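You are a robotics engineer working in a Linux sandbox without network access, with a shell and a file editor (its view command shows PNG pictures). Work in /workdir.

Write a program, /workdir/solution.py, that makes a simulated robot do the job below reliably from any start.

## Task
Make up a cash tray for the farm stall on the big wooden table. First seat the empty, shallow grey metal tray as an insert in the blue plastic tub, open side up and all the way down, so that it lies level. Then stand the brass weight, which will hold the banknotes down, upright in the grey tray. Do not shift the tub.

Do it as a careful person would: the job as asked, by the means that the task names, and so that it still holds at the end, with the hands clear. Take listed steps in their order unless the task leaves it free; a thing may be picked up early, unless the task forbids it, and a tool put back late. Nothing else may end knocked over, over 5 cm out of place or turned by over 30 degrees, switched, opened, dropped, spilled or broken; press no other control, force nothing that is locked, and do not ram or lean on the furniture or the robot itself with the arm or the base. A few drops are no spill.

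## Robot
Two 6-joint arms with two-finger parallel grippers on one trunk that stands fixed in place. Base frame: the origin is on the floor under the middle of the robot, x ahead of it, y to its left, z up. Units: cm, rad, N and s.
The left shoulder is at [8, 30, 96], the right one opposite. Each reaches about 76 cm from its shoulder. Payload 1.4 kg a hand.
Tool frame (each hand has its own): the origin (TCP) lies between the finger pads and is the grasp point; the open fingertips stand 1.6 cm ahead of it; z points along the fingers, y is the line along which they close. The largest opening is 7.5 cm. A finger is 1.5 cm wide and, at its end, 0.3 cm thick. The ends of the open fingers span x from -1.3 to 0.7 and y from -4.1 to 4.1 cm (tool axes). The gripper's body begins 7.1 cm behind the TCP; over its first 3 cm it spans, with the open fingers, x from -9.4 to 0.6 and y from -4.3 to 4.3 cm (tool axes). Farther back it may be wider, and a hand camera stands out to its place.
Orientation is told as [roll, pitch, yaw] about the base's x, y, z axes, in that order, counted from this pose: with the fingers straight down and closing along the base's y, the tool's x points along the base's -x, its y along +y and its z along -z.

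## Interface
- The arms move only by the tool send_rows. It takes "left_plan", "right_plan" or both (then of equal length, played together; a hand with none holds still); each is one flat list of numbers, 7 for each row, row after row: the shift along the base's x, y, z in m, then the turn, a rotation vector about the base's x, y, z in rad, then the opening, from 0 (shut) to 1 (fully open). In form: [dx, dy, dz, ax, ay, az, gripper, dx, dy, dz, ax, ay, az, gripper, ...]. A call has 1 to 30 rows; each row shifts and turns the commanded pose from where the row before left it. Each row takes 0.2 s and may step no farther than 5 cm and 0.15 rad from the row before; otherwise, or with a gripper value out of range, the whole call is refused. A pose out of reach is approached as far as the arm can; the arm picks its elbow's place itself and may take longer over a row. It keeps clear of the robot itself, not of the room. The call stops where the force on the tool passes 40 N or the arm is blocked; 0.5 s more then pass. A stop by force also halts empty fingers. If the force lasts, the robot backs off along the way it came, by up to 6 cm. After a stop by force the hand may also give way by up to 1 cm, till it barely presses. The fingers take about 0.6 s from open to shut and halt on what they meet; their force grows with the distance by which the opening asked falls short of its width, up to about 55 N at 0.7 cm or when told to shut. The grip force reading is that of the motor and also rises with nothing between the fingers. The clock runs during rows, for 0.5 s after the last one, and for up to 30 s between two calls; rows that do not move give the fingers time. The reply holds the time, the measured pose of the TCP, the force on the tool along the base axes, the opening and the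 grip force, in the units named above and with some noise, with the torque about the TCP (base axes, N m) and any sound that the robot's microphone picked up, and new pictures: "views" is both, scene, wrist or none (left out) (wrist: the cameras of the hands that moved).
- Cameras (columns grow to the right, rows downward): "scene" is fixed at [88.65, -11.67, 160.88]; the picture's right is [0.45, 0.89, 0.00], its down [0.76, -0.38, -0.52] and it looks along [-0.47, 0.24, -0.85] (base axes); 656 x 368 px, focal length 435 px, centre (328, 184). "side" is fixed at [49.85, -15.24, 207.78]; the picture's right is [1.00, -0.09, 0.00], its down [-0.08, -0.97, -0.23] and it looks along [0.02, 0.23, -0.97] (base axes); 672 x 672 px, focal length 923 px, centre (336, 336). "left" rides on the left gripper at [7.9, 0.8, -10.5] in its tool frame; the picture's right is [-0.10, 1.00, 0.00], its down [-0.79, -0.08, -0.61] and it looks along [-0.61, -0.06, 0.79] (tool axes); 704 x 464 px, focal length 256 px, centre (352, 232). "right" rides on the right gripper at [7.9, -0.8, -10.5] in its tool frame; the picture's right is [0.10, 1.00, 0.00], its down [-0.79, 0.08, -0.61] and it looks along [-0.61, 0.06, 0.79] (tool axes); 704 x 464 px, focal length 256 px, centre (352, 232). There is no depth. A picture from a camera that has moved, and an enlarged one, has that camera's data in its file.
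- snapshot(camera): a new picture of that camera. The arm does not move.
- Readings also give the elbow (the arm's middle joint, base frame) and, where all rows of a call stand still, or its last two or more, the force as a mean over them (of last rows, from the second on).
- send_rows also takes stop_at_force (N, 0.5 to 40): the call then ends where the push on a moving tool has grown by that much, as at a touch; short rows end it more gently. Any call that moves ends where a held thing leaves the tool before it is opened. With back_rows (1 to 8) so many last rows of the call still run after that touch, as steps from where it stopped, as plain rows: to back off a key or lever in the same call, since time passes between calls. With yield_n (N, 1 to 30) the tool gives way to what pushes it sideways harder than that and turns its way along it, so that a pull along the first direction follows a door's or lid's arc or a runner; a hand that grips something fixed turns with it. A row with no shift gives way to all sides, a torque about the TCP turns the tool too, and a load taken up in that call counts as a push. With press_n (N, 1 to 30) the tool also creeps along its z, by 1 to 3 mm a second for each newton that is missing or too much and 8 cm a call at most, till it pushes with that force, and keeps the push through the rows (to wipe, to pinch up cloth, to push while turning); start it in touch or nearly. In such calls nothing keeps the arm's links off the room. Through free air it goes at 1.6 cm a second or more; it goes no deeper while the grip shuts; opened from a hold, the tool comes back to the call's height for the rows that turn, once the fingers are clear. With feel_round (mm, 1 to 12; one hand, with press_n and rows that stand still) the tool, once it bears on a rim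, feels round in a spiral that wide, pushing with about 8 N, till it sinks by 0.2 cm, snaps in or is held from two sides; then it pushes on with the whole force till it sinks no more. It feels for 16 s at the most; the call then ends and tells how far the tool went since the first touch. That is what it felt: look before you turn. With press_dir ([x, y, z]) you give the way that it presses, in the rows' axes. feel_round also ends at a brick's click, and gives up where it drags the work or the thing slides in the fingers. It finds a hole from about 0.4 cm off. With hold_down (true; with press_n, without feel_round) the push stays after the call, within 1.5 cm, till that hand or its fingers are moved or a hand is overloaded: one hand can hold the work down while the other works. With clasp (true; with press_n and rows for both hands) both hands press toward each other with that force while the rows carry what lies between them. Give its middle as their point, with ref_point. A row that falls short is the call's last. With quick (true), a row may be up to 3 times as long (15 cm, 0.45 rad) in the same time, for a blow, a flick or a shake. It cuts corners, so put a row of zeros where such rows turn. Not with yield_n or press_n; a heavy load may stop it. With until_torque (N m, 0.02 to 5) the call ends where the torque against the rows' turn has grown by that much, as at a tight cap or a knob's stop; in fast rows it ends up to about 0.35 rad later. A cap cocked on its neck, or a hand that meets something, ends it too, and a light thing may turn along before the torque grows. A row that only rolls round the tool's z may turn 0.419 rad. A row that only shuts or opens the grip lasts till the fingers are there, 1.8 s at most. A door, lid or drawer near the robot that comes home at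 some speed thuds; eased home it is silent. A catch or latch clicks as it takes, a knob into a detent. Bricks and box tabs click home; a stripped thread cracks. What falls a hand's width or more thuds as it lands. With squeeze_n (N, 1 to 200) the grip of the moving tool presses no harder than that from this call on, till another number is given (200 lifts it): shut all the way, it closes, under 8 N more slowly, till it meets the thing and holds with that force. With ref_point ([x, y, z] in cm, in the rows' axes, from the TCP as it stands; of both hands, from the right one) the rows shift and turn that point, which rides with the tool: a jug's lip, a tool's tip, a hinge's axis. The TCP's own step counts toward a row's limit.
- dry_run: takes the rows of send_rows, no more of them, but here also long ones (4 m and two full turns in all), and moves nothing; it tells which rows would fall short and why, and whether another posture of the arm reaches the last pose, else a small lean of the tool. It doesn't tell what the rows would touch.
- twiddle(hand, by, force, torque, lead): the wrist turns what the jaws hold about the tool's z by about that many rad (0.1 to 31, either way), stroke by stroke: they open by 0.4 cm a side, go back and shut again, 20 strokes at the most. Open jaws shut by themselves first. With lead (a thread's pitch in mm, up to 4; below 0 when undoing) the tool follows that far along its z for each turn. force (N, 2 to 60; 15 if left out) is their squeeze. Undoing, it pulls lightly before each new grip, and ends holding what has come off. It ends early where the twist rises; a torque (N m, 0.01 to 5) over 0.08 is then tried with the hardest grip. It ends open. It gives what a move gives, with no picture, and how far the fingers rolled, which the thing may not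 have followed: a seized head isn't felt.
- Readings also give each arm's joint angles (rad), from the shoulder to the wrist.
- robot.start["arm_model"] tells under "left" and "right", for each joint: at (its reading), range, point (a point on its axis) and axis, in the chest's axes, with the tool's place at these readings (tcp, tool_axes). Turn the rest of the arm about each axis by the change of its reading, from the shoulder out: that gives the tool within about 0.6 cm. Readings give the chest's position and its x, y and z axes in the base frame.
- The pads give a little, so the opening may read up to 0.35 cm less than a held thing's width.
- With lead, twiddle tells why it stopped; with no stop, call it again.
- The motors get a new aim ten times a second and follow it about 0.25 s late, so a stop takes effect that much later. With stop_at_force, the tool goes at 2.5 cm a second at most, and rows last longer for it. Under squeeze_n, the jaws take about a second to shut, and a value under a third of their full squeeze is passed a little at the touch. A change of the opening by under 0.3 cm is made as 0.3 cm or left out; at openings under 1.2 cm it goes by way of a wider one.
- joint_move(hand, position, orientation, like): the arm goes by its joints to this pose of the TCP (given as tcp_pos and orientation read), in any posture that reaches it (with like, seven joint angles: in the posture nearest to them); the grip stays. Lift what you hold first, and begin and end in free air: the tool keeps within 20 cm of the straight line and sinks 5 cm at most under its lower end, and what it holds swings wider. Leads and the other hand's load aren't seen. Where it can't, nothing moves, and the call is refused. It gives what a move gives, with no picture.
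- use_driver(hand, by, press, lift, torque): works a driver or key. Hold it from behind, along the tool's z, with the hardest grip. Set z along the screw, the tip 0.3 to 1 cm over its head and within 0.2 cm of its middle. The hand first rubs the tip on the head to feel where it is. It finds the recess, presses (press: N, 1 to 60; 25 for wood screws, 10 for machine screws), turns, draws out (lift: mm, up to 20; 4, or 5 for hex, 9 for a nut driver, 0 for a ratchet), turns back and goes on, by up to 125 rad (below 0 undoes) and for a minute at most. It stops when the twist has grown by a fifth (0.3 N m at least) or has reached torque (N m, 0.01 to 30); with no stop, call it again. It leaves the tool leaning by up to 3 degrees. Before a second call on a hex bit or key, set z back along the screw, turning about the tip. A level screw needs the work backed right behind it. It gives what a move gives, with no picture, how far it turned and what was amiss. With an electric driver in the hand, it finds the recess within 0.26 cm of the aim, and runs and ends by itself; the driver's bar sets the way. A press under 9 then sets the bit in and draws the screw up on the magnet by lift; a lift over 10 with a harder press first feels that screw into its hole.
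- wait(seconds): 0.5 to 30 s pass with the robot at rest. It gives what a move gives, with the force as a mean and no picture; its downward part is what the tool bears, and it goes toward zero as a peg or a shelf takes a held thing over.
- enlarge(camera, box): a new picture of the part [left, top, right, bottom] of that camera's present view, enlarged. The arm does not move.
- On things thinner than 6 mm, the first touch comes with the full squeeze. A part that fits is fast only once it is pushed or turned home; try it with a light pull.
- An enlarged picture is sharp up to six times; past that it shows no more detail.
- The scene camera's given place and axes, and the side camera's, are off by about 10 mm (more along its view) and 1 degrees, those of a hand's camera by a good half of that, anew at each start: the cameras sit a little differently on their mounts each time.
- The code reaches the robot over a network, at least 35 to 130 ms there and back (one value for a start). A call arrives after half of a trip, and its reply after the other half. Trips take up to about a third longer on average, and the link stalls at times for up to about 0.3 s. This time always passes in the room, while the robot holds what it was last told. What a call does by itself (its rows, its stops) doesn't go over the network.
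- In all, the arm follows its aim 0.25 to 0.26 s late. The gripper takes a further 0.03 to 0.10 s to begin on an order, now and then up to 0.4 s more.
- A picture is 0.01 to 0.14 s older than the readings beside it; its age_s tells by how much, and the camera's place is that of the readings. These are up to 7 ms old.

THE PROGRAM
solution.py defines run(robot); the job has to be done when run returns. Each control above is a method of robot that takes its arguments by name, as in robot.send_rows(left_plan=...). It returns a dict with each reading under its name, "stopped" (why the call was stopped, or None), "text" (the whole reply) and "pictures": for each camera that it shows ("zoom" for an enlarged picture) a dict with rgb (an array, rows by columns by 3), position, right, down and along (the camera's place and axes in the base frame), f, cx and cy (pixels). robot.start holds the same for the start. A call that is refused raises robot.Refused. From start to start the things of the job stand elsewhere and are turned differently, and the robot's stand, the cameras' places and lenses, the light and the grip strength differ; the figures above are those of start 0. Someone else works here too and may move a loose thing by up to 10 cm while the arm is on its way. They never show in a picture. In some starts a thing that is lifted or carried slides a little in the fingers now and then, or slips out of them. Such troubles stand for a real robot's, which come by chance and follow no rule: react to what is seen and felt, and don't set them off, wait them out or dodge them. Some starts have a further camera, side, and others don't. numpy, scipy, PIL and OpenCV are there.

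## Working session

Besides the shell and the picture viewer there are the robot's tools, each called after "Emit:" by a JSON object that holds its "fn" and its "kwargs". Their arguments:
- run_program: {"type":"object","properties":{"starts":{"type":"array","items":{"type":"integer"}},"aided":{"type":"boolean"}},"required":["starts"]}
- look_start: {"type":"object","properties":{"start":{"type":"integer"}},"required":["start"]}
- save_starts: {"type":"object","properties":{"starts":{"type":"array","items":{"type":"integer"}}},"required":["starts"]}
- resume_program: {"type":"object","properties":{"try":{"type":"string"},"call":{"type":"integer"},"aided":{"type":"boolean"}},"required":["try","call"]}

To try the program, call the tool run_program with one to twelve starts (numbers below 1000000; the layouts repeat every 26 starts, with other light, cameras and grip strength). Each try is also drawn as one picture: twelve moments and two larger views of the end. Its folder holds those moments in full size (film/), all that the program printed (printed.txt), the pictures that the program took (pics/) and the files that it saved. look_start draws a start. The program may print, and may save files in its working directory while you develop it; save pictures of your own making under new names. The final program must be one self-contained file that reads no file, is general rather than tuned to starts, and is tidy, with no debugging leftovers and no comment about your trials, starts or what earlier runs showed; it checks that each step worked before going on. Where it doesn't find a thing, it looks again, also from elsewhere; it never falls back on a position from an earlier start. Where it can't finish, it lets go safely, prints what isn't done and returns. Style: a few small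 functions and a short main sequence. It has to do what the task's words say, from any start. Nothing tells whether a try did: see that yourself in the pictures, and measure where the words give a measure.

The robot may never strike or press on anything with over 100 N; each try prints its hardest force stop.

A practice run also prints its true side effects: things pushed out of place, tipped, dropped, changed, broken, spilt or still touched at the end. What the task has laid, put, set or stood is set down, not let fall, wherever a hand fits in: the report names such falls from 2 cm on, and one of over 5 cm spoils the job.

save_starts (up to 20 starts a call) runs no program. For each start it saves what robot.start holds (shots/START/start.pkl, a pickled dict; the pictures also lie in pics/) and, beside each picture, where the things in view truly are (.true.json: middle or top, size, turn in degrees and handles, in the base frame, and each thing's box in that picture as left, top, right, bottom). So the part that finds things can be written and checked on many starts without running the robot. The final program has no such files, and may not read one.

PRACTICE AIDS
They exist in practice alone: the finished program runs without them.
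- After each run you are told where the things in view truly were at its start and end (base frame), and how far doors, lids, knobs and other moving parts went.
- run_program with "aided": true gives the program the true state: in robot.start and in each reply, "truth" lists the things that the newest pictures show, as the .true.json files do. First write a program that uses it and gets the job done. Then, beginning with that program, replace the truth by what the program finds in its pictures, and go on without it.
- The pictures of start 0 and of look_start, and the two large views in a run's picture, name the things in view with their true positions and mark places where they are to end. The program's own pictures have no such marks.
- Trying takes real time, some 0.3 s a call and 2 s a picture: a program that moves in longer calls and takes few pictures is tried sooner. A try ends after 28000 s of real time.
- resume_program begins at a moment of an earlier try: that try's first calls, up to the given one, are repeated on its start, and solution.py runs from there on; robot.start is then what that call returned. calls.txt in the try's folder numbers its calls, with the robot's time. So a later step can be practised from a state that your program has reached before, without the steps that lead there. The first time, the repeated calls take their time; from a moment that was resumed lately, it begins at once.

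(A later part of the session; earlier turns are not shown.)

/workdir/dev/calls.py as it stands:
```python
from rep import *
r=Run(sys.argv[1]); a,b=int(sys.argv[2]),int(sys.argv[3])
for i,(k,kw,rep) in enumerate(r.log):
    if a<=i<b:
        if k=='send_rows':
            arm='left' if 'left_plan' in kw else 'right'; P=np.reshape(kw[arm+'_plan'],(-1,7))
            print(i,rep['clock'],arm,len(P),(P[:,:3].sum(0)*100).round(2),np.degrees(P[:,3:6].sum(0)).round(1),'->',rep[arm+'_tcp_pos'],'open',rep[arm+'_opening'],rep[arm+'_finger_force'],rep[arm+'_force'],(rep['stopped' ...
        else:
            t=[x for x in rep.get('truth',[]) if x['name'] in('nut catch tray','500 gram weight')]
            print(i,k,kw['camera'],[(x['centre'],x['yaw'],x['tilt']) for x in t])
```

```bash
cd /workdir; grep -E "SURVEY|PLAN|PRINT|grip|EXAM|END|STOP" runs/025_start58/out.txt | cut -c1-190; grep -h SURVEY runs/025*/out.txt | cut -c1-110
```

```text
 SURVEY left 24.0 mount [-0.61 -0.21 1.63][-0.0 0.1 0.0] hand [-0.46 -0.41 0.17][0.9 3.2 -0.5] tub:0.66=0.66 tray:0.62=0.62 weight:0.39=0.39
 SURVEY right -24.0 mount [0.63 -0.77 -0.70][0.1 0.1 0.1] hand [-0.43 -0.51 1.01][0.9 -1.7 0.4] tub:0.70=0.70 tray:0.66=0.66 weight:0.75=0.75
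PLAN tray call 22 left tcp [7.3 0.0 2.2] r=52.9 yaw,lean,tilt=[22 30 0] m=8.2 -> rest [-0.7 0.0 0.4] tip 0 cpu 0.1
PRINT the tray is not where it was; looking again
EXAMINE call 35 tray [61.15 37.73 80.00] yaw 121.4 tilt 0.0 | err [-0.65 -0.47 0.00] yaw 1.4 T tilt 0 axis [0.00 0.00 1.00] cpu 1.4
PLAN tray call 35 left tcp [7.3 0.0 2.2] r=53.2 yaw,lean,tilt=[16 30 0] m=8.2 -> rest [-0.7 0.0 0.4] tip 0 cpu 0.1
   grip 0 -> 0.25 drift [-0.02 -0.03 -0.02][0.1 0.1 -0.1] at z=82.15
   STOPPED stopped in row 4 (left hand): the held thing left the tool; the commanded pose is now the measured one
PRINT the tray slipped out of the fingers; looking again
   grip 2.0 -> 2.0 drift [0.00 -0.02 0.00][0.0 0.0 0.0] at z=89.77
EXAMINE call 75 tray [60.62 38.84 80.00] yaw 119.8 tilt 0.0 | err [-0.68 -0.46 0.00] yaw 0.8 T tilt 0 axis [0.00 0.00 1.00] cpu 1.3
PLAN tray call 75 left tcp [7.3 0.0 2.2] r=53.2 yaw,lean,tilt=[13 30 0] m=7.9 -> rest [-0.7 -0.0 0.4] tip 0 cpu 0.1
   grip 0 -> 0.25 drift [0.02 -0.03 0.03][0.1 -0.0 -0.1] at z=82.12
PLAN tray call 108 left tcp [7.3 -0.2 2.4] r=53.6 yaw,lean,tilt=[14 31 -1] m=5.5 -> rest [-0.7 -0.0 0.4] tip 0 cpu 0.1 r=57.0 yaw,lean,tilt=[18 28 -1] m=3.6
   grip 0.9 -> 0.88 drift [0.00 0.01 0.00][0.0 0.0 0.0] at z=83.28
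PRINT the tray is in the tub
PLAN weight call 153 left tcp [0.0 0.0 2.4] r=62.1 yaw,lean,tilt=[0 45 0] m=5.4 -> rest [0.0 0.0 0.3] tip 0 cpu 0.2
   grip 0 -> 4.21 drift [-0.10 0.02 -0.08][0.1 0.3 -0.0] at z=82.35
   STOPPED stopped in row 4 (left hand): the held thing left the tool; the commanded pose is now the measured one
PRINT the weight slipped out of the fingers; looking again
   grip 2.0 -> 2.0 drift [0.01 -0.04 0.04][-0.0 -0.0 -0.0] at z=88.64
EXAMINE call 189 weight [46.66 -15.59 80.00] yaw 0.1 tilt 0.0 | err [0.06 -0.39 -0.05] yaw -11.9 T tilt 0 axis [0.00 0.00 1.00] cpu 1.4
PLAN weight call 189 left tcp [0.0 0.0 2.4] r=61.1 yaw,lean,tilt=[0 45 0] m=6.5 -> rest [-0.0 -0.0 0.3] tip 0 cpu 0.2
   grip 0 -> 4.21 drift [-0.03 -0.03 0.01][-0.1 0.1 -0.1] at z=82.11
   STOPPED stopped in row 1 (left hand): the held thing left the tool; the commanded pose is now the measured one
PRINT the weight slipped out of the fingers; looking again
   grip 2.0 -> 2.0 drift [-0.04 0.03 -0.04][0.2 0.2 -0.1] at z=93.47
EXAMINE call 235 weight [48.23 -17.45 82.15] yaw -31.7 tilt 90.0 | err [0.04 -0.30 -0.05] yaw -88.7 T tilt 90 axis [0.85 -0.53 0.00] cpu 1.6
PLAN weight call 235 right tcp [0.0 0.0 2.1] r=45.5 yaw,lean,tilt=[-46 16 0] m=7.4 -> rest [-30.4 10.5 1.8] tip 90 cpu 19.0
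   grip 0 -> 4.19 drift [-0.13 -0.10 0.00][-0.3 0.3 -0.1] at z=82.26
PLAN weight call 274 right tcp [-0.0 -0.2 2.4] r=45.6 yaw,lean,tilt=[-46 16 -1] m=4.7 -> rest [-30.4 10.5 1.8] tip 90 cpu 9.9 r=46.2 yaw,lean,tilt=[-97 17 11] m=6.7
   grip 5.8 -> 5.79 drift [0.62 0.05 0.22][0.1 -1.5 -0.2] at z=82.77
PLAN weight call 306 right tcp [0.0 0.0 2.1] r=46.3 yaw,lean,tilt=[-97 -16 -0] m=5.8 -> rest [-20.9 9.2 0.5] tip 25 cpu 9.4
   grip 0 -> 4.21 drift [-0.44 0.05 -0.08][-0.1 1.4 0.1] at z=82.55
   STOPPED stopped in row 5 (right hand): the held thing left the tool; the commanded pose is now the measured one
PRINT the weight slipped out of the fingers; looking again
   grip 2.03 -> 2.0 drift [-0.04 0.02 -0.09][-0.1 0.1 0.1] at z=92.01
EXAMINE call 348 weight [50.26 -19.50 82.15] yaw -95.5 tilt 90.0 | err [0.18 -0.33 -0.05] yaw -89.5 T tilt 90 axis [-0.10 -1.00 0.00] cpu 0.9
PLAN weight call 348 right tcp [0.0 0.0 2.1] r=44.9 yaw,lean,tilt=[-106 -16 0] m=8.1 -> rest [-20.9 11.2 0.5] tip 25 cpu 10.4
   grip 0 -> 4.2 drift [-0.34 0.05 -0.04][-0.4 1.0 0.3] at z=82.55
PLAN weight call 383 right tcp [-0.3 -0.1 2.2] r=44.5 yaw,lean,tilt=[-107 -15 -1] m=7.2 -> rest [-20.9 11.2 0.5] tip 25 cpu 7.0 r=49.0 yaw,lean,tilt=[-22 50 -1] m=17.7
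   STOPPED stopped in row 4 (right hand): the held thing left the tool; the commanded pose is now the measured one
PRINT the weight slipped out of the fingers; looking again
   grip 2.0 -> 2.0 drift [0.00 -0.02 -0.01][0.0 0.0 0.0] at z=93.52
EXAMINE call 394 weight [49.94 -14.74 80.00] yaw 1.8 tilt 0.0 | err [0.14 -0.44 -0.05] yaw -83.2 T tilt 0 axis [0.00 0.00 1.00] cpu 1.1
PLAN weight call 394 left tcp [0.0 0.0 2.4] r=62.7 yaw,lean,tilt=[-1 45 0] m=4.8 -> rest [0.0 0.0 0.3] tip 0 cpu 0.2
   grip 0 -> 4.21 drift [-0.01 -0.01 0.00][0.0 0.0 0.0] at z=82.31
   STOPPED stopped in row 4 (left hand): the held thing left the tool; the commanded pose is now the measured one
PRINT the weight slipped out of the fingers; looking again
   grip 2.0 -> 2.0 drift [0.03 -0.03 0.05][-0.2 -0.2 0.1] at z=88.67
EXAMINE call 432 weight [49.95 -14.56 80.00] yaw 0.8 tilt 0.0 | err [0.15 -0.36 -0.05] yaw -78.2 T tilt 0 axis [0.00 0.00 1.00] cpu 1.0
PLAN weight call 432 left tcp [0.0 0.0 2.4] r=62.6 yaw,lean,tilt=[-2 45 0] m=4.9 -> rest [0.0 -0.0 0.3] tip 0 cpu 0.2
   grip 0 -> 4.22 drift [-0.02 -0.08 0.08][-0.1 0.1 -0.2] at z=82.39
PLAN weight call 467 left tcp [0.0 -0.1 2.4] r=62.7 yaw,lean,tilt=[-2 45 -0] m=2.9 -> rest [-0.0 -0.0 0.3] tip 0 cpu 0.1 r=59.5 yaw,lean,tilt=[17 45 -0] m=7.8
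   grip 5.8 -> 5.81 drift [-0.05 -0.06 0.01][0.2 -0.0 0.1] at z=82.98
PRINT the weight is in the tray
END clock 535.4 calls 506
 SURVEY left 24.0 mount [-0.19 -0.51 1.54][-0.0 0.1 0.1] hand [0.57 0.61 0.04][1.6 3.9 1.1] tub:0.72=0.72 tray
 SURVEY right -24.0 mount [0.01 -0.07 0.25][-0.0 0.1 0.0] hand [0.38 0.42 0.71][0.7 -0.8 0.3] tub:0.72=0.72 tr
 SURVEY left 24.0 mount [-0.92 -0.11 2.12][0.0 0.1 -0.0] hand [-0.18 0.33 0.23][1.2 1.9 1.0] tub:0.66=0.66 tra
 SURVEY right -24.0 mount [-0.82 0.35 1.10][-0.0 0.1 -0.0] hand [-0.86 -0.00 0.52][0.7 -0.8 -3.0] tub:0.80=0.8
 SURVEY left 24.0 mount [-1.09 -0.08 0.70][-0.1 0.0 0.1] hand [-0.43 0.83 0.35][-0.0 1.1 -0.5] tub:0.70=0.70 t
 SURVEY right -24.0 mount [-0.11 0.10 -0.45][0.1 0.0 -0.0] hand [-0.53 0.74 0.66][-1.8 1.7 -0.4] tub:0.80=0.80
 SURVEY left 24.0 mount [0.02 -0.07 0.67][0.0 0.1 -0.0] hand [0.31 -0.04 -0.12][1.1 2.8 0.7] tub:0.71=0.71 tra
 SURVEY right -24.0 mount [-0.45 -0.31 0.00][-0.1 0.0 0.1] hand [-0.27 0.08 0.86][1.0 -0.7 0.3] tub:0.74=0.74 
 SURVEY left 24.0 mount [-0.81 -0.02 0.94][-0.1 0.1 0.0] hand [-1.13 0.18 0.17][1.1 4.3 -2.7] tub:0.68=0.68 tr
 SURVEY right -24.0 mount [0.06 0.25 1.20][0.1 0.1 -0.0] hand [-0.93 0.17 0.39][1.3 -0.4 -3.7] tub:0.76=0.76 t
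 SURVEY left 24.0 mount [-0.84 0.27 0.45][-0.1 0.0 -0.0] hand [-0.80 -0.42 0.21][0.2 -0.2 -2.0] tub:0.56=0.56 
 SURVEY right -24.0 mount [-0.79 -0.24 0.38][0.0 0.0 0.1] hand [-0.56 -0.27 1.14][2.5 -4.2 -0.9] tub:0.76=0.76
 SURVEY left 24.0 mount [0.16 -0.19 -0.06][-0.1 0.0 0.1] hand [-0.58 0.08 0.31][1.7 0.7 1.5] tub:0.64=0.64 tra
 SURVEY right -24.0 mount [-0.39 0.30 0.52][0.0 0.1 -0.1] hand [-0.89 0.27 0.59][0.4 -1.6 -2.9] tub:0.73=0.73 
 SURVEY left 24.0 mount [0.66 -0.13 0.51][0.0 0.1 -0.0] hand [1.39 -0.04 0.47][0.2 3.4 -2.6] tub:0.63=0.63 tra
 SURVEY right -24.0 mount [-0.44 -0.27 0.27][0.1 0.0 0.0] hand [0.80 -0.56 1.01][0.8 -1.8 -0.2] tub:0.74=0.74 
 SURVEY left 24.0 mount [0.09 -0.04 0.13][0.1 0.1 -0.0] hand [0.16 1.10 0.00][-1.7 3.3 1.8] tub:0.69=0.69 tray
 SURVEY right -24.0 mount [-0.26 -0.21 0.28][-0.0 0.0 0.1] hand [-0.92 0.78 0.65][-0.4 3.1 -0.3] tub:0.78=0.78
 SURVEY left 24.0 mount [-0.10 0.10 0.29][-0.1 0.1 0.0] hand [-0.42 0.24 0.11][2.3 0.5 -0.3] tub:0.48=0.48 tra
 SURVEY right -24.0 mount [-0.43 0.04 -0.10][0.0 0.0 -0.0] hand [0.20 0.30 0.13][0.1 1.4 0.3] tub:0.74=0.74 tr
 SURVEY left 24.0 mount [0.31 0.67 0.24][-0.1 0.1 -0.1] hand [0.34 0.56 0.22][-0.2 3.6 1.1] tub:0.60=0.60 tray
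 SURVEY right -24.0 mount [0.00 -0.71 -0.32][0.0 0.0 0.1] hand [-0.02 0.42 0.50][-0.9 2.6 0.7] tub:0.63=0.63 t
 SURVEY left 24.0 mount [-0.61 -0.21 1.63][-0.0 0.1 0.0] hand [-0.46 -0.41 0.17][0.9 3.2 -0.5] tub:0.66=0.66 t
 SURVEY right -24.0 mount [0.63 -0.77 -0.70][0.1 0.1 0.1] hand [-0.43 -0.51 1.01][0.9 -1.7 0.4] tub:0.70=0.70 
```

View /workdir/runs/025_start58/film.png

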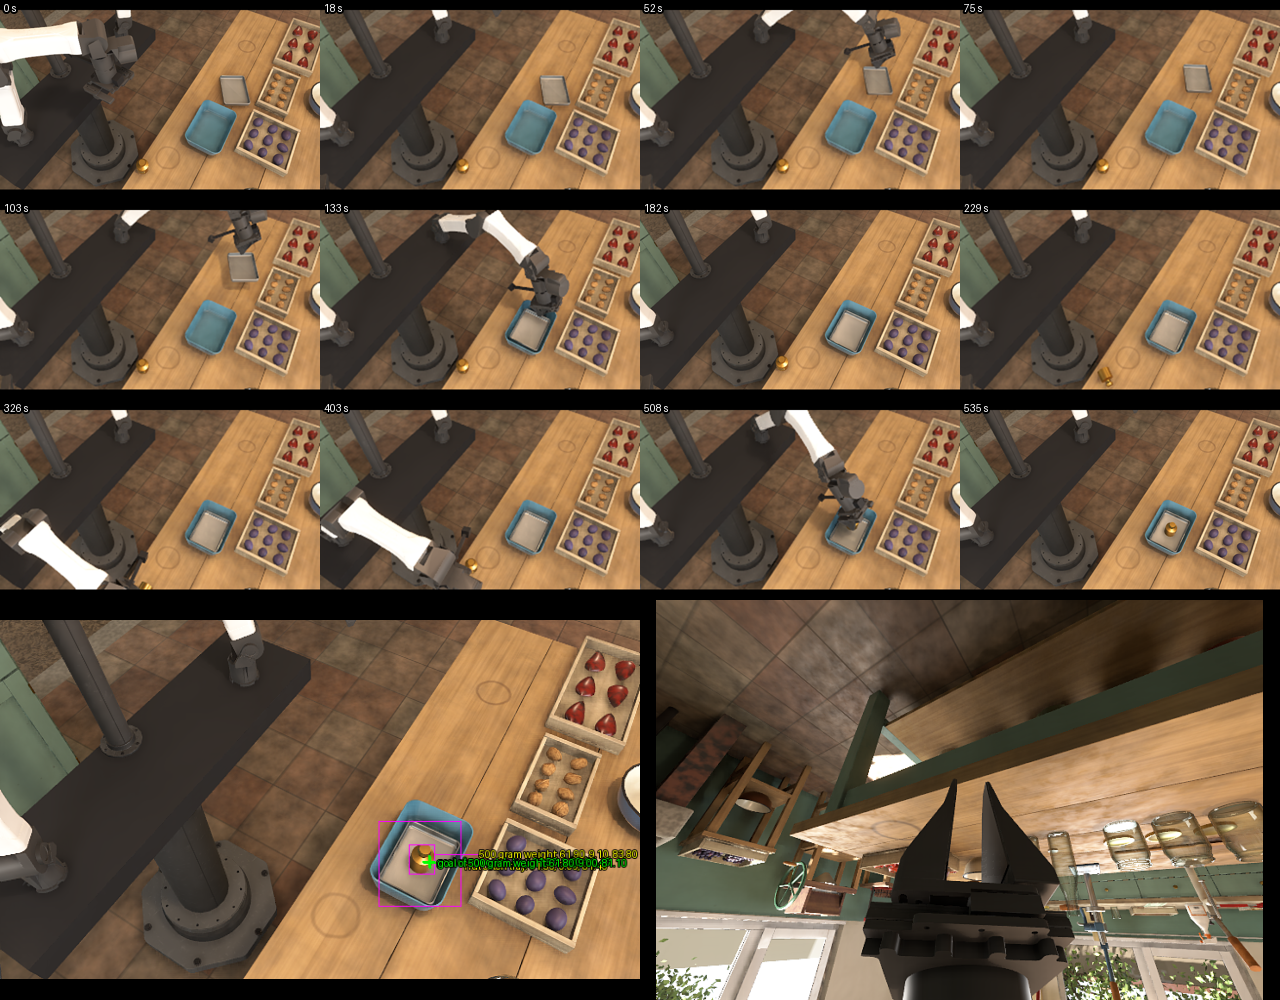

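```bash
cd /workdir; python3 dev/calls.py runs/025_start58 166 182 | cut -c1-200; echo; python3 dev/calls.py runs/025_start58 408 425 | cut -c1-200; grep -E "PRINT|STOP" runs/015_start58/out.txt | cut -c1-120; grep -B12 -A2 "not seen in the fingers" runs/025_start109/out.txt | cut -c1-190;  grep -E "PLAN|PRINT|grip|EXAM|END|STOP" runs/025_start138/out.txt | cut -c1-190
```

```text
166 159.4 left 1 [ 0.03  0.03 -0.33] [ 0.3  0.1 -0.1] -> [46.93, -17.19, 83.26] open 7.47 0.2 [-6.5, 7.5, 1.3]  
167 160.2 left 1 [ 0.19 -0.12  0.44] [-0.4 -0.5 -0.2] -> [47.17, -17.39, 83.74] open 7.47 0.1 [-3.3, 4.6, 0.7]  
168 enlarge scene [([61.8, 9.0, 81.4], 1.0, 0), ([47.3, -16.0, 83.0], 11.0, 0)]
169 enlarge side [([61.8, 9.0, 81.4], 1.0, 0), ([47.3, -16.0, 83.0], 11.0, 0)]
170 snapshot left [([61.8, 9.0, 81.4], 1.0, 0), ([47.3, -16.0, 83.0], 11.0, 0)]
171 162.4 left 2 [0. 0. 0.] [0. 0. 0.] -> [47.1, -17.4, 83.68] open 4.21 55.8 [-8.5, 9.0, 0.9]  
172 163.4 left 2 [0. 0. 1.] [-0. -0.  0.] -> [47.08, -17.29, 83.81] open 4.21 55.8 [-2.5, 3.4, -2.3]  
173 164.2 left 1 [ 0.02 -0.11  0.87] [-0.3 -0.3 -0.1] -> [46.99, -17.25, 83.85] open 4.21 56.1 [-0.7, 2.8, -3.2]  
174 165.0 left 1 [ 0.11 -0.15  0.83] [-0.5 -0.4  0. ] -> [46.92, -17.14, 83.93] open 4.21 56.3 [3.5, -3.3, -4.6]  
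175 165.8 left 1 [ 0.18 -0.26  0.75] [-0.9 -0.8  0. ] -> [46.92, -17.13, 83.92] open 4.21 55.9 [-0.2, 1.2, -4.8]  
176 166.6 left 1 [ 0.18 -0.27  0.76] [-0.9 -0.8  0. ] -> [46.91, -17.13, 83.97] open 4.21 56.5 [2.9, -3.3, -4.9]  
177 167.4 left 1 [ 0.19 -0.27  0.71] [-0.9 -0.6 -0.2] -> [46.89, -17.11, 83.99] open 4.21 56.0 [1.1, -0.8, -6.7]  
178 169.3 left 4 [ 0.21 -0.29  3.19] [-0.9 -0.7 -0.1] -> [47.98, -18.26, 89.93] open 0.0 41.5 [-2.4, 2.2, -0.4] stopped in row 4 (left hand):  
179 170.5 left 2 [0. 0. 0.] [0. 0. 0.] -> [47.99, -18.3, 89.97] open 2.0 0.1 [0.0, 1.5, 0.9]  
180 171.6 left 2 [-0.01  0.04  1.46] [0. 0. 0.] -> [47.96, -18.08, 90.4] open 2.0 0.1 [4.4, -4.9, -1.9]  
181 172.7 left 2 [ 0.02 -0.18  1.03] [-0.4 -0.4 -0.1] -> [48.09, -18.38, 91.86] open 2.0 0.1 [9.1, -8.5, 0.9]  

408 432.7 left 1 [0.06 0.04 0.18] [ 0.1  0.1 -0.2] -> [49.56, -15.61, 83.37] open 7.5 0.1 [2.6, -2.4, 0.7]  
409 enlarge scene [([61.8, 9.0, 81.4], 1.0, 0), ([49.8, -14.3, 83.0], 85.0, 0)]
410 enlarge side [([61.8, 9.0, 81.4], 1.0, 0), ([49.8, -14.3, 83.0], 85.0, 0)]
411 snapshot left [([61.8, 9.0, 81.4], 1.0, 0), ([49.8, -14.3, 83.0], 85.0, 0)]
412 435.1 left 1 [ 0.13 -0.08  0.31] [-0.3 -0.4  0.1] -> [49.66, -15.56, 83.42] open 7.5 0.1 [-2.1, 2.9, -0.7]  
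413 435.9 left 1 [ 0.15 -0.11  0.3 ] [-0.3 -0.3  0.1] -> [49.84, -15.72, 83.63] open 7.5 0.1 [-1.3, 2.2, -0.4]  
414 437.6 left 2 [0. 0. 0.] [0. 0. 0.] -> [49.83, -15.73, 83.63] open 4.21 56.2 [0.7, 0.0, 1.0]  
415 438.6 left 2 [0. 0. 1.] [-0. -0.  0.] -> [49.8, -15.68, 83.71] open 4.21 56.2 [-1.2, 1.6, -2.4]  
416 439.4 left 1 [ 0.03 -0.05  0.92] [-0. -0.  0.] -> [49.55, -15.29, 83.7] open 4.21 55.6 [-3.4, 2.8, -3.5]  
417 440.3 left 2 [ 0.28 -0.44  0.93] [-1.2 -1.1 -0.1] -> [49.39, -15.32, 83.78] open 4.21 56.0 [1.1, 0.7, -3.6]  
418 441.3 left 2 [ 0.44 -0.41  0.85] [-1.5 -1.4  0.1] -> [49.41, -15.29, 83.78] open 4.21 55.3 [-4.7, 3.9, -3.9]  
419 442.4 left 2 [ 0.42 -0.44  0.85] [-1.5 -1.4  0. ] -> [49.72, -15.5, 83.98] open 4.21 56.0 [-4.4, 4.5, -3.6]  
420 443.2 left 1 [ 0.11 -0.23  0.65] [-0.8 -0.7 -0.1] -> [49.66, -15.62, 84.11] open 4.21 56.0 [3.6, -2.8, -4.6]  
421 445.4 left 4 [ 0.17 -0.11  3.02] [-0.7 -0.6  0. ] -> [51.2, -16.97, 89.94] open 0.0 41.6 [0.3, 0.2, -0.1] stopped in row 4 (left hand):  
422 446.6 left 2 [0. 0. 0.] [0. 0. 0.] -> [51.23, -17.0, 89.99] open 2.0 0.0 [2.9, -1.9, 0.5]  
423 447.6 left 2 [-0.03  0.03  1.45] [ 0.2  0.2 -0.1] -> [51.15, -16.72, 90.49] open 2.0 0.2 [-7.1, 5.5, -1.9]  
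424 448.4 left 1 [ 0.05 -0.25  0.95] [-0.6 -0.6 -0.1] -> [51.24, -17.11, 91.68] open 2.0 0.0 [-3.9, 4.5, -1.7]  
   STOPPED stopped in row 3 (left hand): the held thing left the tool; the commanded pose is now the measured one
PRINT the tray slipped out of the fingers; looking again
PRINT the tray is in the tub
PRINT the weight is in the tray
      weight [53.81 3.34 85.80] yaw -18.7 tilt 0.4 | err [-0.07 0.05 0.05] yaw 29.3 T tilt 1
      grasp [-0.04 0.04 -0.07][-0.6 0.1 -0.0]
   move right z=85.8 calls 2 err [0.05 -0.01 -0.01][0.0 -0.1 -0.1] lead [1.57 1.06 2.48][3.3 -4.9 0.0] m 5.1
 LOOK 17 call 142 t=141.2 cpu 2.3 right tub:0.67/0.89/0.76=0.76 tray:0.74/0.42/0.54=0.64 weight:0.31/0.00/0.65=0.65 hand+[-0.16 -0.07 -0.00][-0.2 -0.1 -0.2] w=4.22
      tray [54.37 4.75 80.40] yaw 77.5 tilt 0.0 | err [-0.03 0.05 0.00] yaw 0.5 T tilt 0
      weight [53.96 3.20 83.49] yaw -18.9 tilt 0.3 | err [-0.25 0.11 0.04] yaw 29.1 T tilt 1
      grasp [-0.04 -0.01 -0.07][-0.6 0.1 -0.0]
   move right z=84.0 calls 1 err [-0.06 0.01 -0.00][-0.2 -0.0 0.1] lead [1.64 1.06 2.53][3.4 -4.7 0.0] m 5.4
 LOOK 18 call 146 t=144.8 cpu 2.2 right tub:0.67/0.89/0.49=0.68 tray:0.77/0.43/0.66=0.70 weight:0.01/0.00/0.47=0.39 hand+[-0.04 -0.01 -0.03][0.0 0.0 -0.0] w=4.22
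      tray [54.37 4.72 80.40] yaw 77.5 tilt 0.0 | err [-0.03 0.02 0.00] yaw 0.5 T tilt 0
      weight [53.94 3.27 81.67] yaw -18.4 tilt 0.2 | err [-0.26 0.08 0.02] yaw 29.6 T tilt 1
      grasp [-0.04 -0.01 -0.07][-0.6 0.1 -0.0]
PRINT the weight is not seen in the fingers; looking again
   move right z=90.3 calls 3 err [-0.01 -0.05 0.34][0.1 -0.2 -0.1] lead [1.33 0.93 3.82][3.8 -5.4 -0.1] m 3.7
   move right z=90.3 calls 3 err [-0.14 -0.03 0.34][0.2 -0.5 0.2] lead [1.49 0.40 1.87][1.4 -4.6 0.6] m 13.9
PLAN tray call 24 left tcp [-7.3 0.0 2.2] r=45.2 yaw,lean,tilt=[-31 25 0] m=11.8 -> rest [-0.9 0.0 1.0] tip 5 cpu 0.1
   grip 0 -> 0.26 drift [0.36 -0.22 0.01][-0.5 -0.7 -0.1] at z=82.49
PLAN tray call 59 left tcp [-7.2 -0.1 2.4] r=45.5 yaw,lean,tilt=[-30 26 0] m=10.3 -> rest [-0.9 -0.0 1.0] tip 5 cpu 0.1 r=49.6 yaw,lean,tilt=[-73 26 5] m=6.2
   grip 0.9 -> 0.92 drift [0.04 -0.04 0.01][-0.1 -0.1 0.1] at z=82.92
PRINT the tray is in the tub
PLAN weight call 91 left tcp [0.0 0.0 2.4] r=61.6 yaw,lean,tilt=[-3 45 -0] m=5.7 -> rest [0.0 0.0 0.3] tip 0 cpu 0.2
   grip 0 -> 4.12 drift [0.06 0.05 -0.07][0.1 0.1 0.0] at z=82.66
   STOPPED stopped in row 5 (left hand): the held thing left the tool; the commanded pose is now the measured one
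PRINT the weight slipped out of the fingers; looking again
   grip 2.0 -> 1.99 drift [0.02 0.02 0.02][0.0 0.0 0.0] at z=94.78
EXAMINE call 136 weight [51.03 -13.55 82.15] yaw 14.7 tilt 90.0 | err [0.48 0.50 -0.05] yaw 89.7 T tilt 90 axis [0.97 0.25 0.00] cpu 1.1
PLAN weight call 136 right tcp [0.0 0.0 2.1] r=50.0 yaw,lean,tilt=[-5 16 0] m=5.6 -> rest [-3.7 -40.6 1.8] tip 90 cpu 15.6
   grip 0 -> 4.21 drift [0.10 -0.14 -0.02][-0.2 -0.1 -0.0] at z=82.18
PLAN weight call 171 right tcp [-0.0 -0.0 2.0] r=50.1 yaw,lean,tilt=[-3 17 0] m=3.6 -> rest [-3.8 -35.6 1.7] tip 90 cpu 8.8 r=46.1 yaw,lean,tilt=[-94 16 12] m=7.3
   grip 5.8 -> 5.82 drift [0.58 0.03 0.24][0.0 -1.4 -0.0] at z=82.18
PLAN weight call 201 right tcp [0.0 0.0 2.1] r=45.8 yaw,lean,tilt=[-94 -16 0] m=7.1 -> rest [-6.8 -14.8 0.5] tip 25 cpu 11.9
   grip 0 -> 4.21 drift [0.02 0.00 -0.01][0.0 0.0 0.0] at z=82.19
PLAN weight call 234 right tcp [-0.4 -0.0 1.9] r=45.7 yaw,lean,tilt=[-96 -17 -0] m=5.7 -> rest [-6.8 -14.8 0.5] tip 25 cpu 5.6 r=52.8 yaw,lean,tilt=[-0 49 0] m=17.3
   grip 7.5 -> 7.5 drift [0.00 0.00 0.01][0.0 0.0 0.0] at z=82.80
PLAN weight call 265 left tcp [0.0 0.0 2.4] r=55.9 yaw,lean,tilt=[31 35 0] m=5.7 -> rest [0.0 0.0 0.3] tip 0 cpu 0.2
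   grip 0 -> 4.14 drift [0.10 0.06 0.04][0.1 -0.2 0.1] at z=82.36
PLAN weight call 303 left tcp [0.2 -0.0 2.3] r=56.3 yaw,lean,tilt=[31 35 1] m=3.1 -> rest [0.0 -0.0 0.3] tip 0 cpu 0.1 r=56.8 yaw,lean,tilt=[14 35 0] m=6.0
   grip 5.8 -> 5.8 drift [0.00 0.01 -0.01][0.0 0.0 0.0] at z=83.23
PRINT the weight is in the tray
END clock 359.6 calls 334
```

```bash
cd /workdir; for d in runs/0{11,15,19,22,24,25}_*; do if grep -q side $d/calls.txt; then echo side; else echo noside $d; fi; done | sort | uniq -c | head -30; ls shots | wc -l; for s in $(ls shots); do ls shots/$s/pics | grep -q side || echo -n "$s "; done; echo; cp dev/core.py solution.py; python3 -m py_compile solution.py; python3 -m pyflakes solution.py 2>&1 | head; grep -nE "truth|open\(|pickle|debug|start [0-9]" solution.py; md5sum solution.py
```

```text
      1 noside runs/011_start26
      1 noside runs/011_start27
      1 noside runs/011_start28
      1 noside runs/011_start29
      1 noside runs/011_start30
      1 noside runs/011_start31
      1 noside runs/011_start32
      1 noside runs/011_start33
      1 noside runs/011_start34
      1 noside runs/011_start35
      1 noside runs/011_start36
      1 noside runs/011_start37
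      1 noside runs/015_start38
      1 noside runs/015_start56
      1 noside runs/015_start57
      1 noside runs/015_start58
      1 noside runs/015_start59
      1 noside runs/015_start60
      1 noside runs/015_start61
      1 noside runs/015_start62
      1 noside runs/015_start63
      1 noside runs/015_start78
      1 noside runs/015_start79
      1 noside runs/015_start80
      1 noside runs/019_start27
      1 noside runs/019_start31
      1 noside runs/019_start32
      1 noside runs/019_start33
      1 noside runs/019_start35
      1 noside runs/019_start36
33

python3.13: No module named pyflakes
5aee34b8264e75cfb00edeb810ddc92e  solution.py
```

```bash
cd /workdir; head -5 runs/025_start58/calls.txt; for d in runs/0{11,15,19,22,24,25}_*; do grep -m1 "^CAL" $d/out.txt | sed -E 's/ tray.*//' | tr -cd '/' | wc -c; done | sort | uniq -c; ls runs/025_start58/pics | head; for d in runs/0*; do if [ -d $d/pics ]; then ls $d/pics | grep -q side || echo $d; fi; done | head
```

```text
1 2.0 s send_rows
2 5.2 s send_rows
3 5.3 s snapshot
4 5.4 s snapshot
5 6.5 s enlarge
     66 5
000_left.json
000_left.png
000_right.json
000_right.png
000_scene.json
000_scene.png
000_side.json
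000_side.png
004_scene.json
004_scene.png
runs/009_start7
```

```bash
cd /workdir; cat dev/mk.sh; cat dev/extra.py | head -70; for d in runs/0[12]*; do [ -f $d/out.txt ] && echo $(grep -m1 "^CAL" $d/out.txt | sed -E 's/ tray.*//' | tr -cd '/' | wc -c) $d; done | grep -v '^5 '
```

```text
cd /workdir; cat dev/core.py dev/debug.py > solution.py; python3 -m py_compile solution.py

# fault injection: (distance from the tub's middle, height of the foot, tilt, direction of tilt)
_MODES={(112,33):dict(tray=(9,8,0,0),weight=(0,8,0,0)),
        (78,100):dict(tray=(5,8,0,0),weight=(7.5,8,0,0)),
        (106,51):dict(tray=(12,8,0,0),weight=(0,7,25,90)),
        (144,39):dict(tray=(7,8,0,0),weight=(20,5,30,90)),
        (142,20):dict(tray=(3,8,0,0),weight=(20,5,30,180)),
        (88,-24):dict(tray=(10,8,0,0),weight=(10,8,0,0))}
_MODE={}
_put=put
def put(w,name,plan):
    if name not in _MODE: return _put(w,name,plan)
    D,h,tilt,way=_MODE.pop(name); arm=plan.arm; tub=w.things['tub'].pose
    a=arm.polar(arm.pose); b=arm.polar(raised(w.things[GOES_IN[name]].pose@plan.rest,7.5)@np.linalg.inv(arm.held.grasp))
    for s in np.linspace(0,1,100):
        T=arm.from_polar(*(a+(b-a)*s))@arm.held.grasp
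        if np.linalg.norm(gap(T,tub)[:2])<=D: break
    arm.carry(T,2.0)
    axis=turn(way*DEG*UP)@arm.pose[:3,1]
    T=frame([*T[:2,3],TABLE+h],turn(axis*tilt*DEG)@T[:3,:3])
    if tilt: arm.carry(T,1.0)
    arm.held=None; arm.grip(FULLY_OPEN); arm.move(raised(arm.pose,2.5),rounds=1); arm.opening=0.0
    OUT('INJECT',name,T[:3,3].round(1))
    raise Slipped(f'the {name} was dropped for practice')
_run1=_run
def _run(robot):
    p=robot.start['pictures']['scene']['position']
    for k,m in _MODES.items():
        if abs(k[0]-p[0])<1.1 and abs(k[1]-p[1])<1.1: _MODE.update(m)
    OUT('MODE',_MODE)
    _run1(robot)
0 runs/012_start36
2 runs/013_start53
2 runs/013_start55
2 runs/013_start64
0 runs/016_start61
0 runs/017_start61
0 runs/018_start62
0 runs/021_start36
0 runs/023_start104
```

```bash
cd /workdir; cat > dev/noside.py <<'E'

_run2=_run
def _run(robot):
    robot.start=dict(robot.start,pictures={k:p for k,p in robot.start['pictures'].items() if k!='side'})
    _run2(robot)
E
cat dev/core.py dev/debug.py dev/noside.py > solution.py; python3 -m py_compile solution.py; tail -12 solution.py
```

```text
    if 'file' not in k: OUT('PRINT',*a)
_run=run
def run(robot):
    try: _run(_Rec(robot))
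    except Exception: OUT(traceback.format_exc()); raise
    finally:
        OUT('END clock',_CLOCK[0],'calls',len(_LOG)); pickle.dump((_pack(robot.start),_LOG,_LOOKS),open('log.pkl','wb'))

_run2=_run
def _run(robot):
    robot.start=dict(robot.start,pictures={k:p for k,p in robot.start['pictures'].items() if k!='side'})
    _run2(robot)
```

Emit:
{"fn": "run_program", "kwargs": {"starts": [140,141,142,156,157,158,159,160,161,162,163,164], "aided": true}}

```text
start 140: the program ran to its end; ended at 246 s after 230 calls; force stops 0; side effects: none; picture: runs/026_start140/film.png
truly, at the start (base frame, cm): nut catch tray middle [58.5, 30.0, 81.0], turned 142.0 degrees; blue tray top [57.9, 6.8, 80.4], turned 24.0 degrees; 500 gram weight middle [53.0, -8.4, 83.0], turned -8.0 degrees; plastic tub middle [57.9, 6.8, 82.7], turned 24.0 degrees; empty jar middle [83.0, -32.0, 85.7], turned 90.0 degrees; empty jar middle [83.0, -21.0, 85.7], turned 90.0 degrees
truly, at the end (base frame, cm): nut catch tray middle [58.9, 6.5, 81.4], turned 112.0 degrees; blue tray top [57.7, 6.2, 80.4], turned 23.0 degrees; 500 gram weight middle [57.4, 5.5, 83.8], turned -45.0 degrees
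the tray slipped out of the fingers; looking again
the tray is in the tub
the weight slipped out of the fingers; looking again
the weight is in the tray

start 141: the program ran to its end; ended at 182 s after 159 calls; force stops 0; side effects: none; picture: runs/026_start141/film.png
truly, at the start (base frame, cm): nut catch tray middle [61.0, 15.4, 81.0], turned -154.0 degrees; blue tray top [58.8, -12.7, 80.4], turned 92.0 degrees; 500 gram weight middle [57.8, -37.7, 83.0], turned -55.0 degrees; plastic tub middle [58.8, -12.7, 82.7], turned 92.0 degrees
truly, at the end (base frame, cm): nut catch tray middle [58.6, -13.3, 81.4], turned -179.0 degrees; blue tray top [58.8, -12.7, 80.4], turned 91.0 degrees; 500 gram weight middle [58.7, -13.6, 83.8], turned -36.0 degrees
the tray is in the tub
the weight is in the tray

start 142: the program ran to its end; ended at 229 s after 202 calls; force stops 0; side effects: none; picture: runs/026_start142/film.png
truly, at the start (base frame, cm): nut catch tray middle [60.9, 20.0, 81.0], turned 33.0 degrees; blue tray top [57.8, -11.9, 80.4], turned 168.0 degrees; 500 gram weight middle [54.1, -30.2, 83.0], turned 66.0 degrees; plastic tub middle [57.8, -11.9, 82.7], turned 168.0 degrees
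truly, at the end (base frame, cm): nut catch tray middle [58.5, -11.7, 81.4], turned 78.0 degrees; blue tray top [57.8, -11.8, 80.4], turned 168.0 degrees; 500 gram weight middle [55.7, -11.2, 83.8], turned 91.0 degrees
the tray is in the tub
the weight is in the tray

start 156: the program ran to its end; ended at 236 s after 215 calls; force stops 0; side effects: none; picture: runs/026_start156/film.png
truly, at the start (base frame, cm): nut catch tray middle [58.9, 34.2, 81.0], turned 101.0 degrees; blue tray top [61.4, 13.9, 80.4], turned 54.0 degrees; 500 gram weight middle [66.1, -10.8, 83.0], turned -161.0 degrees
truly, at the end (base frame, cm): nut catch tray middle [61.8, 14.7, 81.4], turned 144.0 degrees; blue tray top [61.4, 13.9, 80.4], turned 54.0 degrees; 500 gram weight middle [61.3, 14.6, 83.8], turned -153.0 degrees
the tray is in the tub
the weight is in the tray

start 157: the program ran to its end; ended at 192 s after 173 calls; force stops 0; side effects: none; picture: runs/026_start157/film.png
truly, at the start (base frame, cm): nut catch tray middle [59.8, 42.0, 81.0], turned 174.0 degrees; blue tray top [56.7, 7.8, 80.4], turned -129.0 degrees; 500 gram weight middle [48.1, -11.9, 83.0], turned -130.0 degrees; plastic tub middle [56.7, 7.8, 82.7], turned -129.0 degrees
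truly, at the end (base frame, cm): nut catch tray middle [57.5, 7.9, 81.4], turned 142.0 degrees; blue tray top [56.9, 7.6, 80.4], turned -128.0 degrees; 500 gram weight middle [57.3, 7.9, 83.8], turned -112.0 degrees
the tray is in the tub
no grasp brings the weight to its place; looking again
the weight is in the tray

start 158: the program ran to its end; ended at 309 s after 277 calls; force stops 0; side effects: none; picture: runs/026_start158/film.png
truly, at the start (base frame, cm): nut catch tray middle [67.6, 28.7, 81.0], turned 73.0 degrees; blue tray top [59.6, 0.0, 80.4], turned -60.0 degrees; 500 gram weight middle [47.6, -18.8, 83.0], turned 108.0 degrees; plastic tub middle [59.6, 0.0, 82.7], turned -60.0 degrees
truly, at the end (base frame, cm): nut catch tray middle [59.8, -1.0, 81.4], turned 30.0 degrees; blue tray top [59.2, -0.3, 80.4], turned -60.0 degrees; 500 gram weight middle [59.9, -1.1, 83.8], turned 48.0 degrees
the tray does not come in line with its place; looking again
the tray is in the tub
the weight is in the tray

start 159: the program ran to its end; ended at 215 s after 204 calls; force stops 0; side effects: none; picture: runs/026_start159/film.png
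truly, at the start (base frame, cm): nut catch tray middle [62.5, 34.1, 81.0], turned 140.0 degrees; blue tray top [58.8, 3.9, 80.4], turned 125.0 degrees; 500 gram weight middle [55.8, -26.7, 83.0], turned -44.0 degrees; plastic tub middle [58.8, 3.9, 82.7], turned 125.0 degrees
truly, at the end (base frame, cm): nut catch tray middle [59.4, 3.3, 81.4], turned -146.0 degrees; blue tray top [58.8, 3.9, 80.4], turned 125.0 degrees; 500 gram weight middle [59.6, 3.5, 83.8], turned -26.0 degrees
the tray is in the tub
the weight is in the tray

start 160: the program ran to its end; ended at 219 s after 209 calls; force stops 0; side effects: none; picture: runs/026_start160/film.png
truly, at the start (base frame, cm): nut catch tray middle [64.0, 44.7, 81.0], turned -123.0 degrees; blue tray top [64.9, 12.5, 80.4], turned 108.0 degrees; 500 gram weight middle [58.6, -22.7, 83.0], turned 117.0 degrees
truly, at the end (base frame, cm): nut catch tray middle [65.0, 11.7, 81.4], turned -162.0 degrees; blue tray top [64.9, 12.5, 80.4], turned 108.0 degrees; 500 gram weight middle [65.1, 11.9, 83.8], turned 177.0 degrees
the tray is in the tub
the weight is in the tray

start 161: the program ran to its end; ended at 198 s after 189 calls; force stops 0; side effects: none; picture: runs/026_start161/film.png
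truly, at the start (base frame, cm): nut catch tray middle [58.2, 38.5, 81.0], turned 18.0 degrees; blue tray top [54.4, 5.7, 80.4], turned -103.0 degrees; 500 gram weight middle [50.2, -20.4, 83.0], turned -30.0 degrees; plastic tub middle [54.4, 5.7, 82.7], turned -103.0 degrees; empty jar middle [83.0, -32.0, 85.7], turned 90.0 degrees; empty jar middle [83.0, -21.0, 85.7], turned 90.0 degrees
truly, at the end (base frame, cm): nut catch tray middle [54.3, 5.0, 81.4], turned -13.0 degrees; blue tray top [54.4, 5.7, 80.4], turned -103.0 degrees; 500 gram weight middle [54.0, 3.4, 83.8], turned -14.0 degrees
the tray slipped out of the fingers; looking again
the tray is in the tub
the weight is not where it was; looking again
the weight is in the tray

start 162: the program ran to its end; ended at 152 s after 138 calls; force stops 0; side effects: none; picture: runs/026_start162/film.png
truly, at the start (base frame, cm): nut catch tray middle [62.6, 32.5, 81.0], turned 30.0 degrees; blue tray top [61.5, 9.5, 80.4], turned -89.0 degrees; 500 gram weight middle [47.3, -16.0, 83.0], turned 11.0 degrees; plastic tub middle [61.5, 9.5, 82.7], turned -89.0 degrees
truly, at the end (base frame, cm): nut catch tray middle [61.6, 8.8, 81.4], turned 1.0 degrees; blue tray top [61.5, 9.5, 80.4], turned -89.0 degrees; 500 gram weight middle [61.7, 8.7, 83.8], turned 54.0 degrees
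the tray is in the tub
the weight is in the tray

start 163: the program ran to its end; ended at 184 s after 171 calls; force stops 0; side effects: none; picture: runs/026_start163/film.png
truly, at the start (base frame, cm): nut catch tray middle [49.9, 26.4, 81.0], turned -2.0 degrees; blue tray top [58.8, 0.2, 80.4], turned -61.0 degrees; 500 gram weight middle [56.4, -20.8, 83.0], turned 81.0 degrees; plastic tub middle [58.8, 0.2, 82.7], turned -61.0 degrees
truly, at the end (base frame, cm): nut catch tray middle [59.6, -0.3, 81.4], turned 29.0 degrees; blue tray top [59.0, 0.3, 80.4], turned -61.0 degrees; 500 gram weight middle [59.8, -0.6, 83.8], turned 104.0 degrees
the tray slipped out of the fingers; looking again
the tray is in the tub
the weight is in the tray

start 164: the program ran to its end; ended at 155 s after 144 calls; force stops 0; side effects: none; picture: runs/026_start164/film.png
truly, at the start (base frame, cm): nut catch tray middle [55.2, 31.4, 81.0], turned 143.0 degrees; blue tray top [58.1, 10.3, 80.4], turned -6.0 degrees; 500 gram weight middle [48.5, -14.4, 83.0], turned -120.0 degrees; plastic tub middle [58.1, 10.3, 82.7], turned -6.0 degrees
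truly, at the end (base frame, cm): nut catch tray middle [59.2, 9.7, 81.4], turned 84.0 degrees; blue tray top [58.1, 10.0, 80.4], turned -7.0 degrees; 500 gram weight middle [57.4, 9.9, 83.8], turned -92.0 degrees
the tray is in the tub
the weight is in the tray
```

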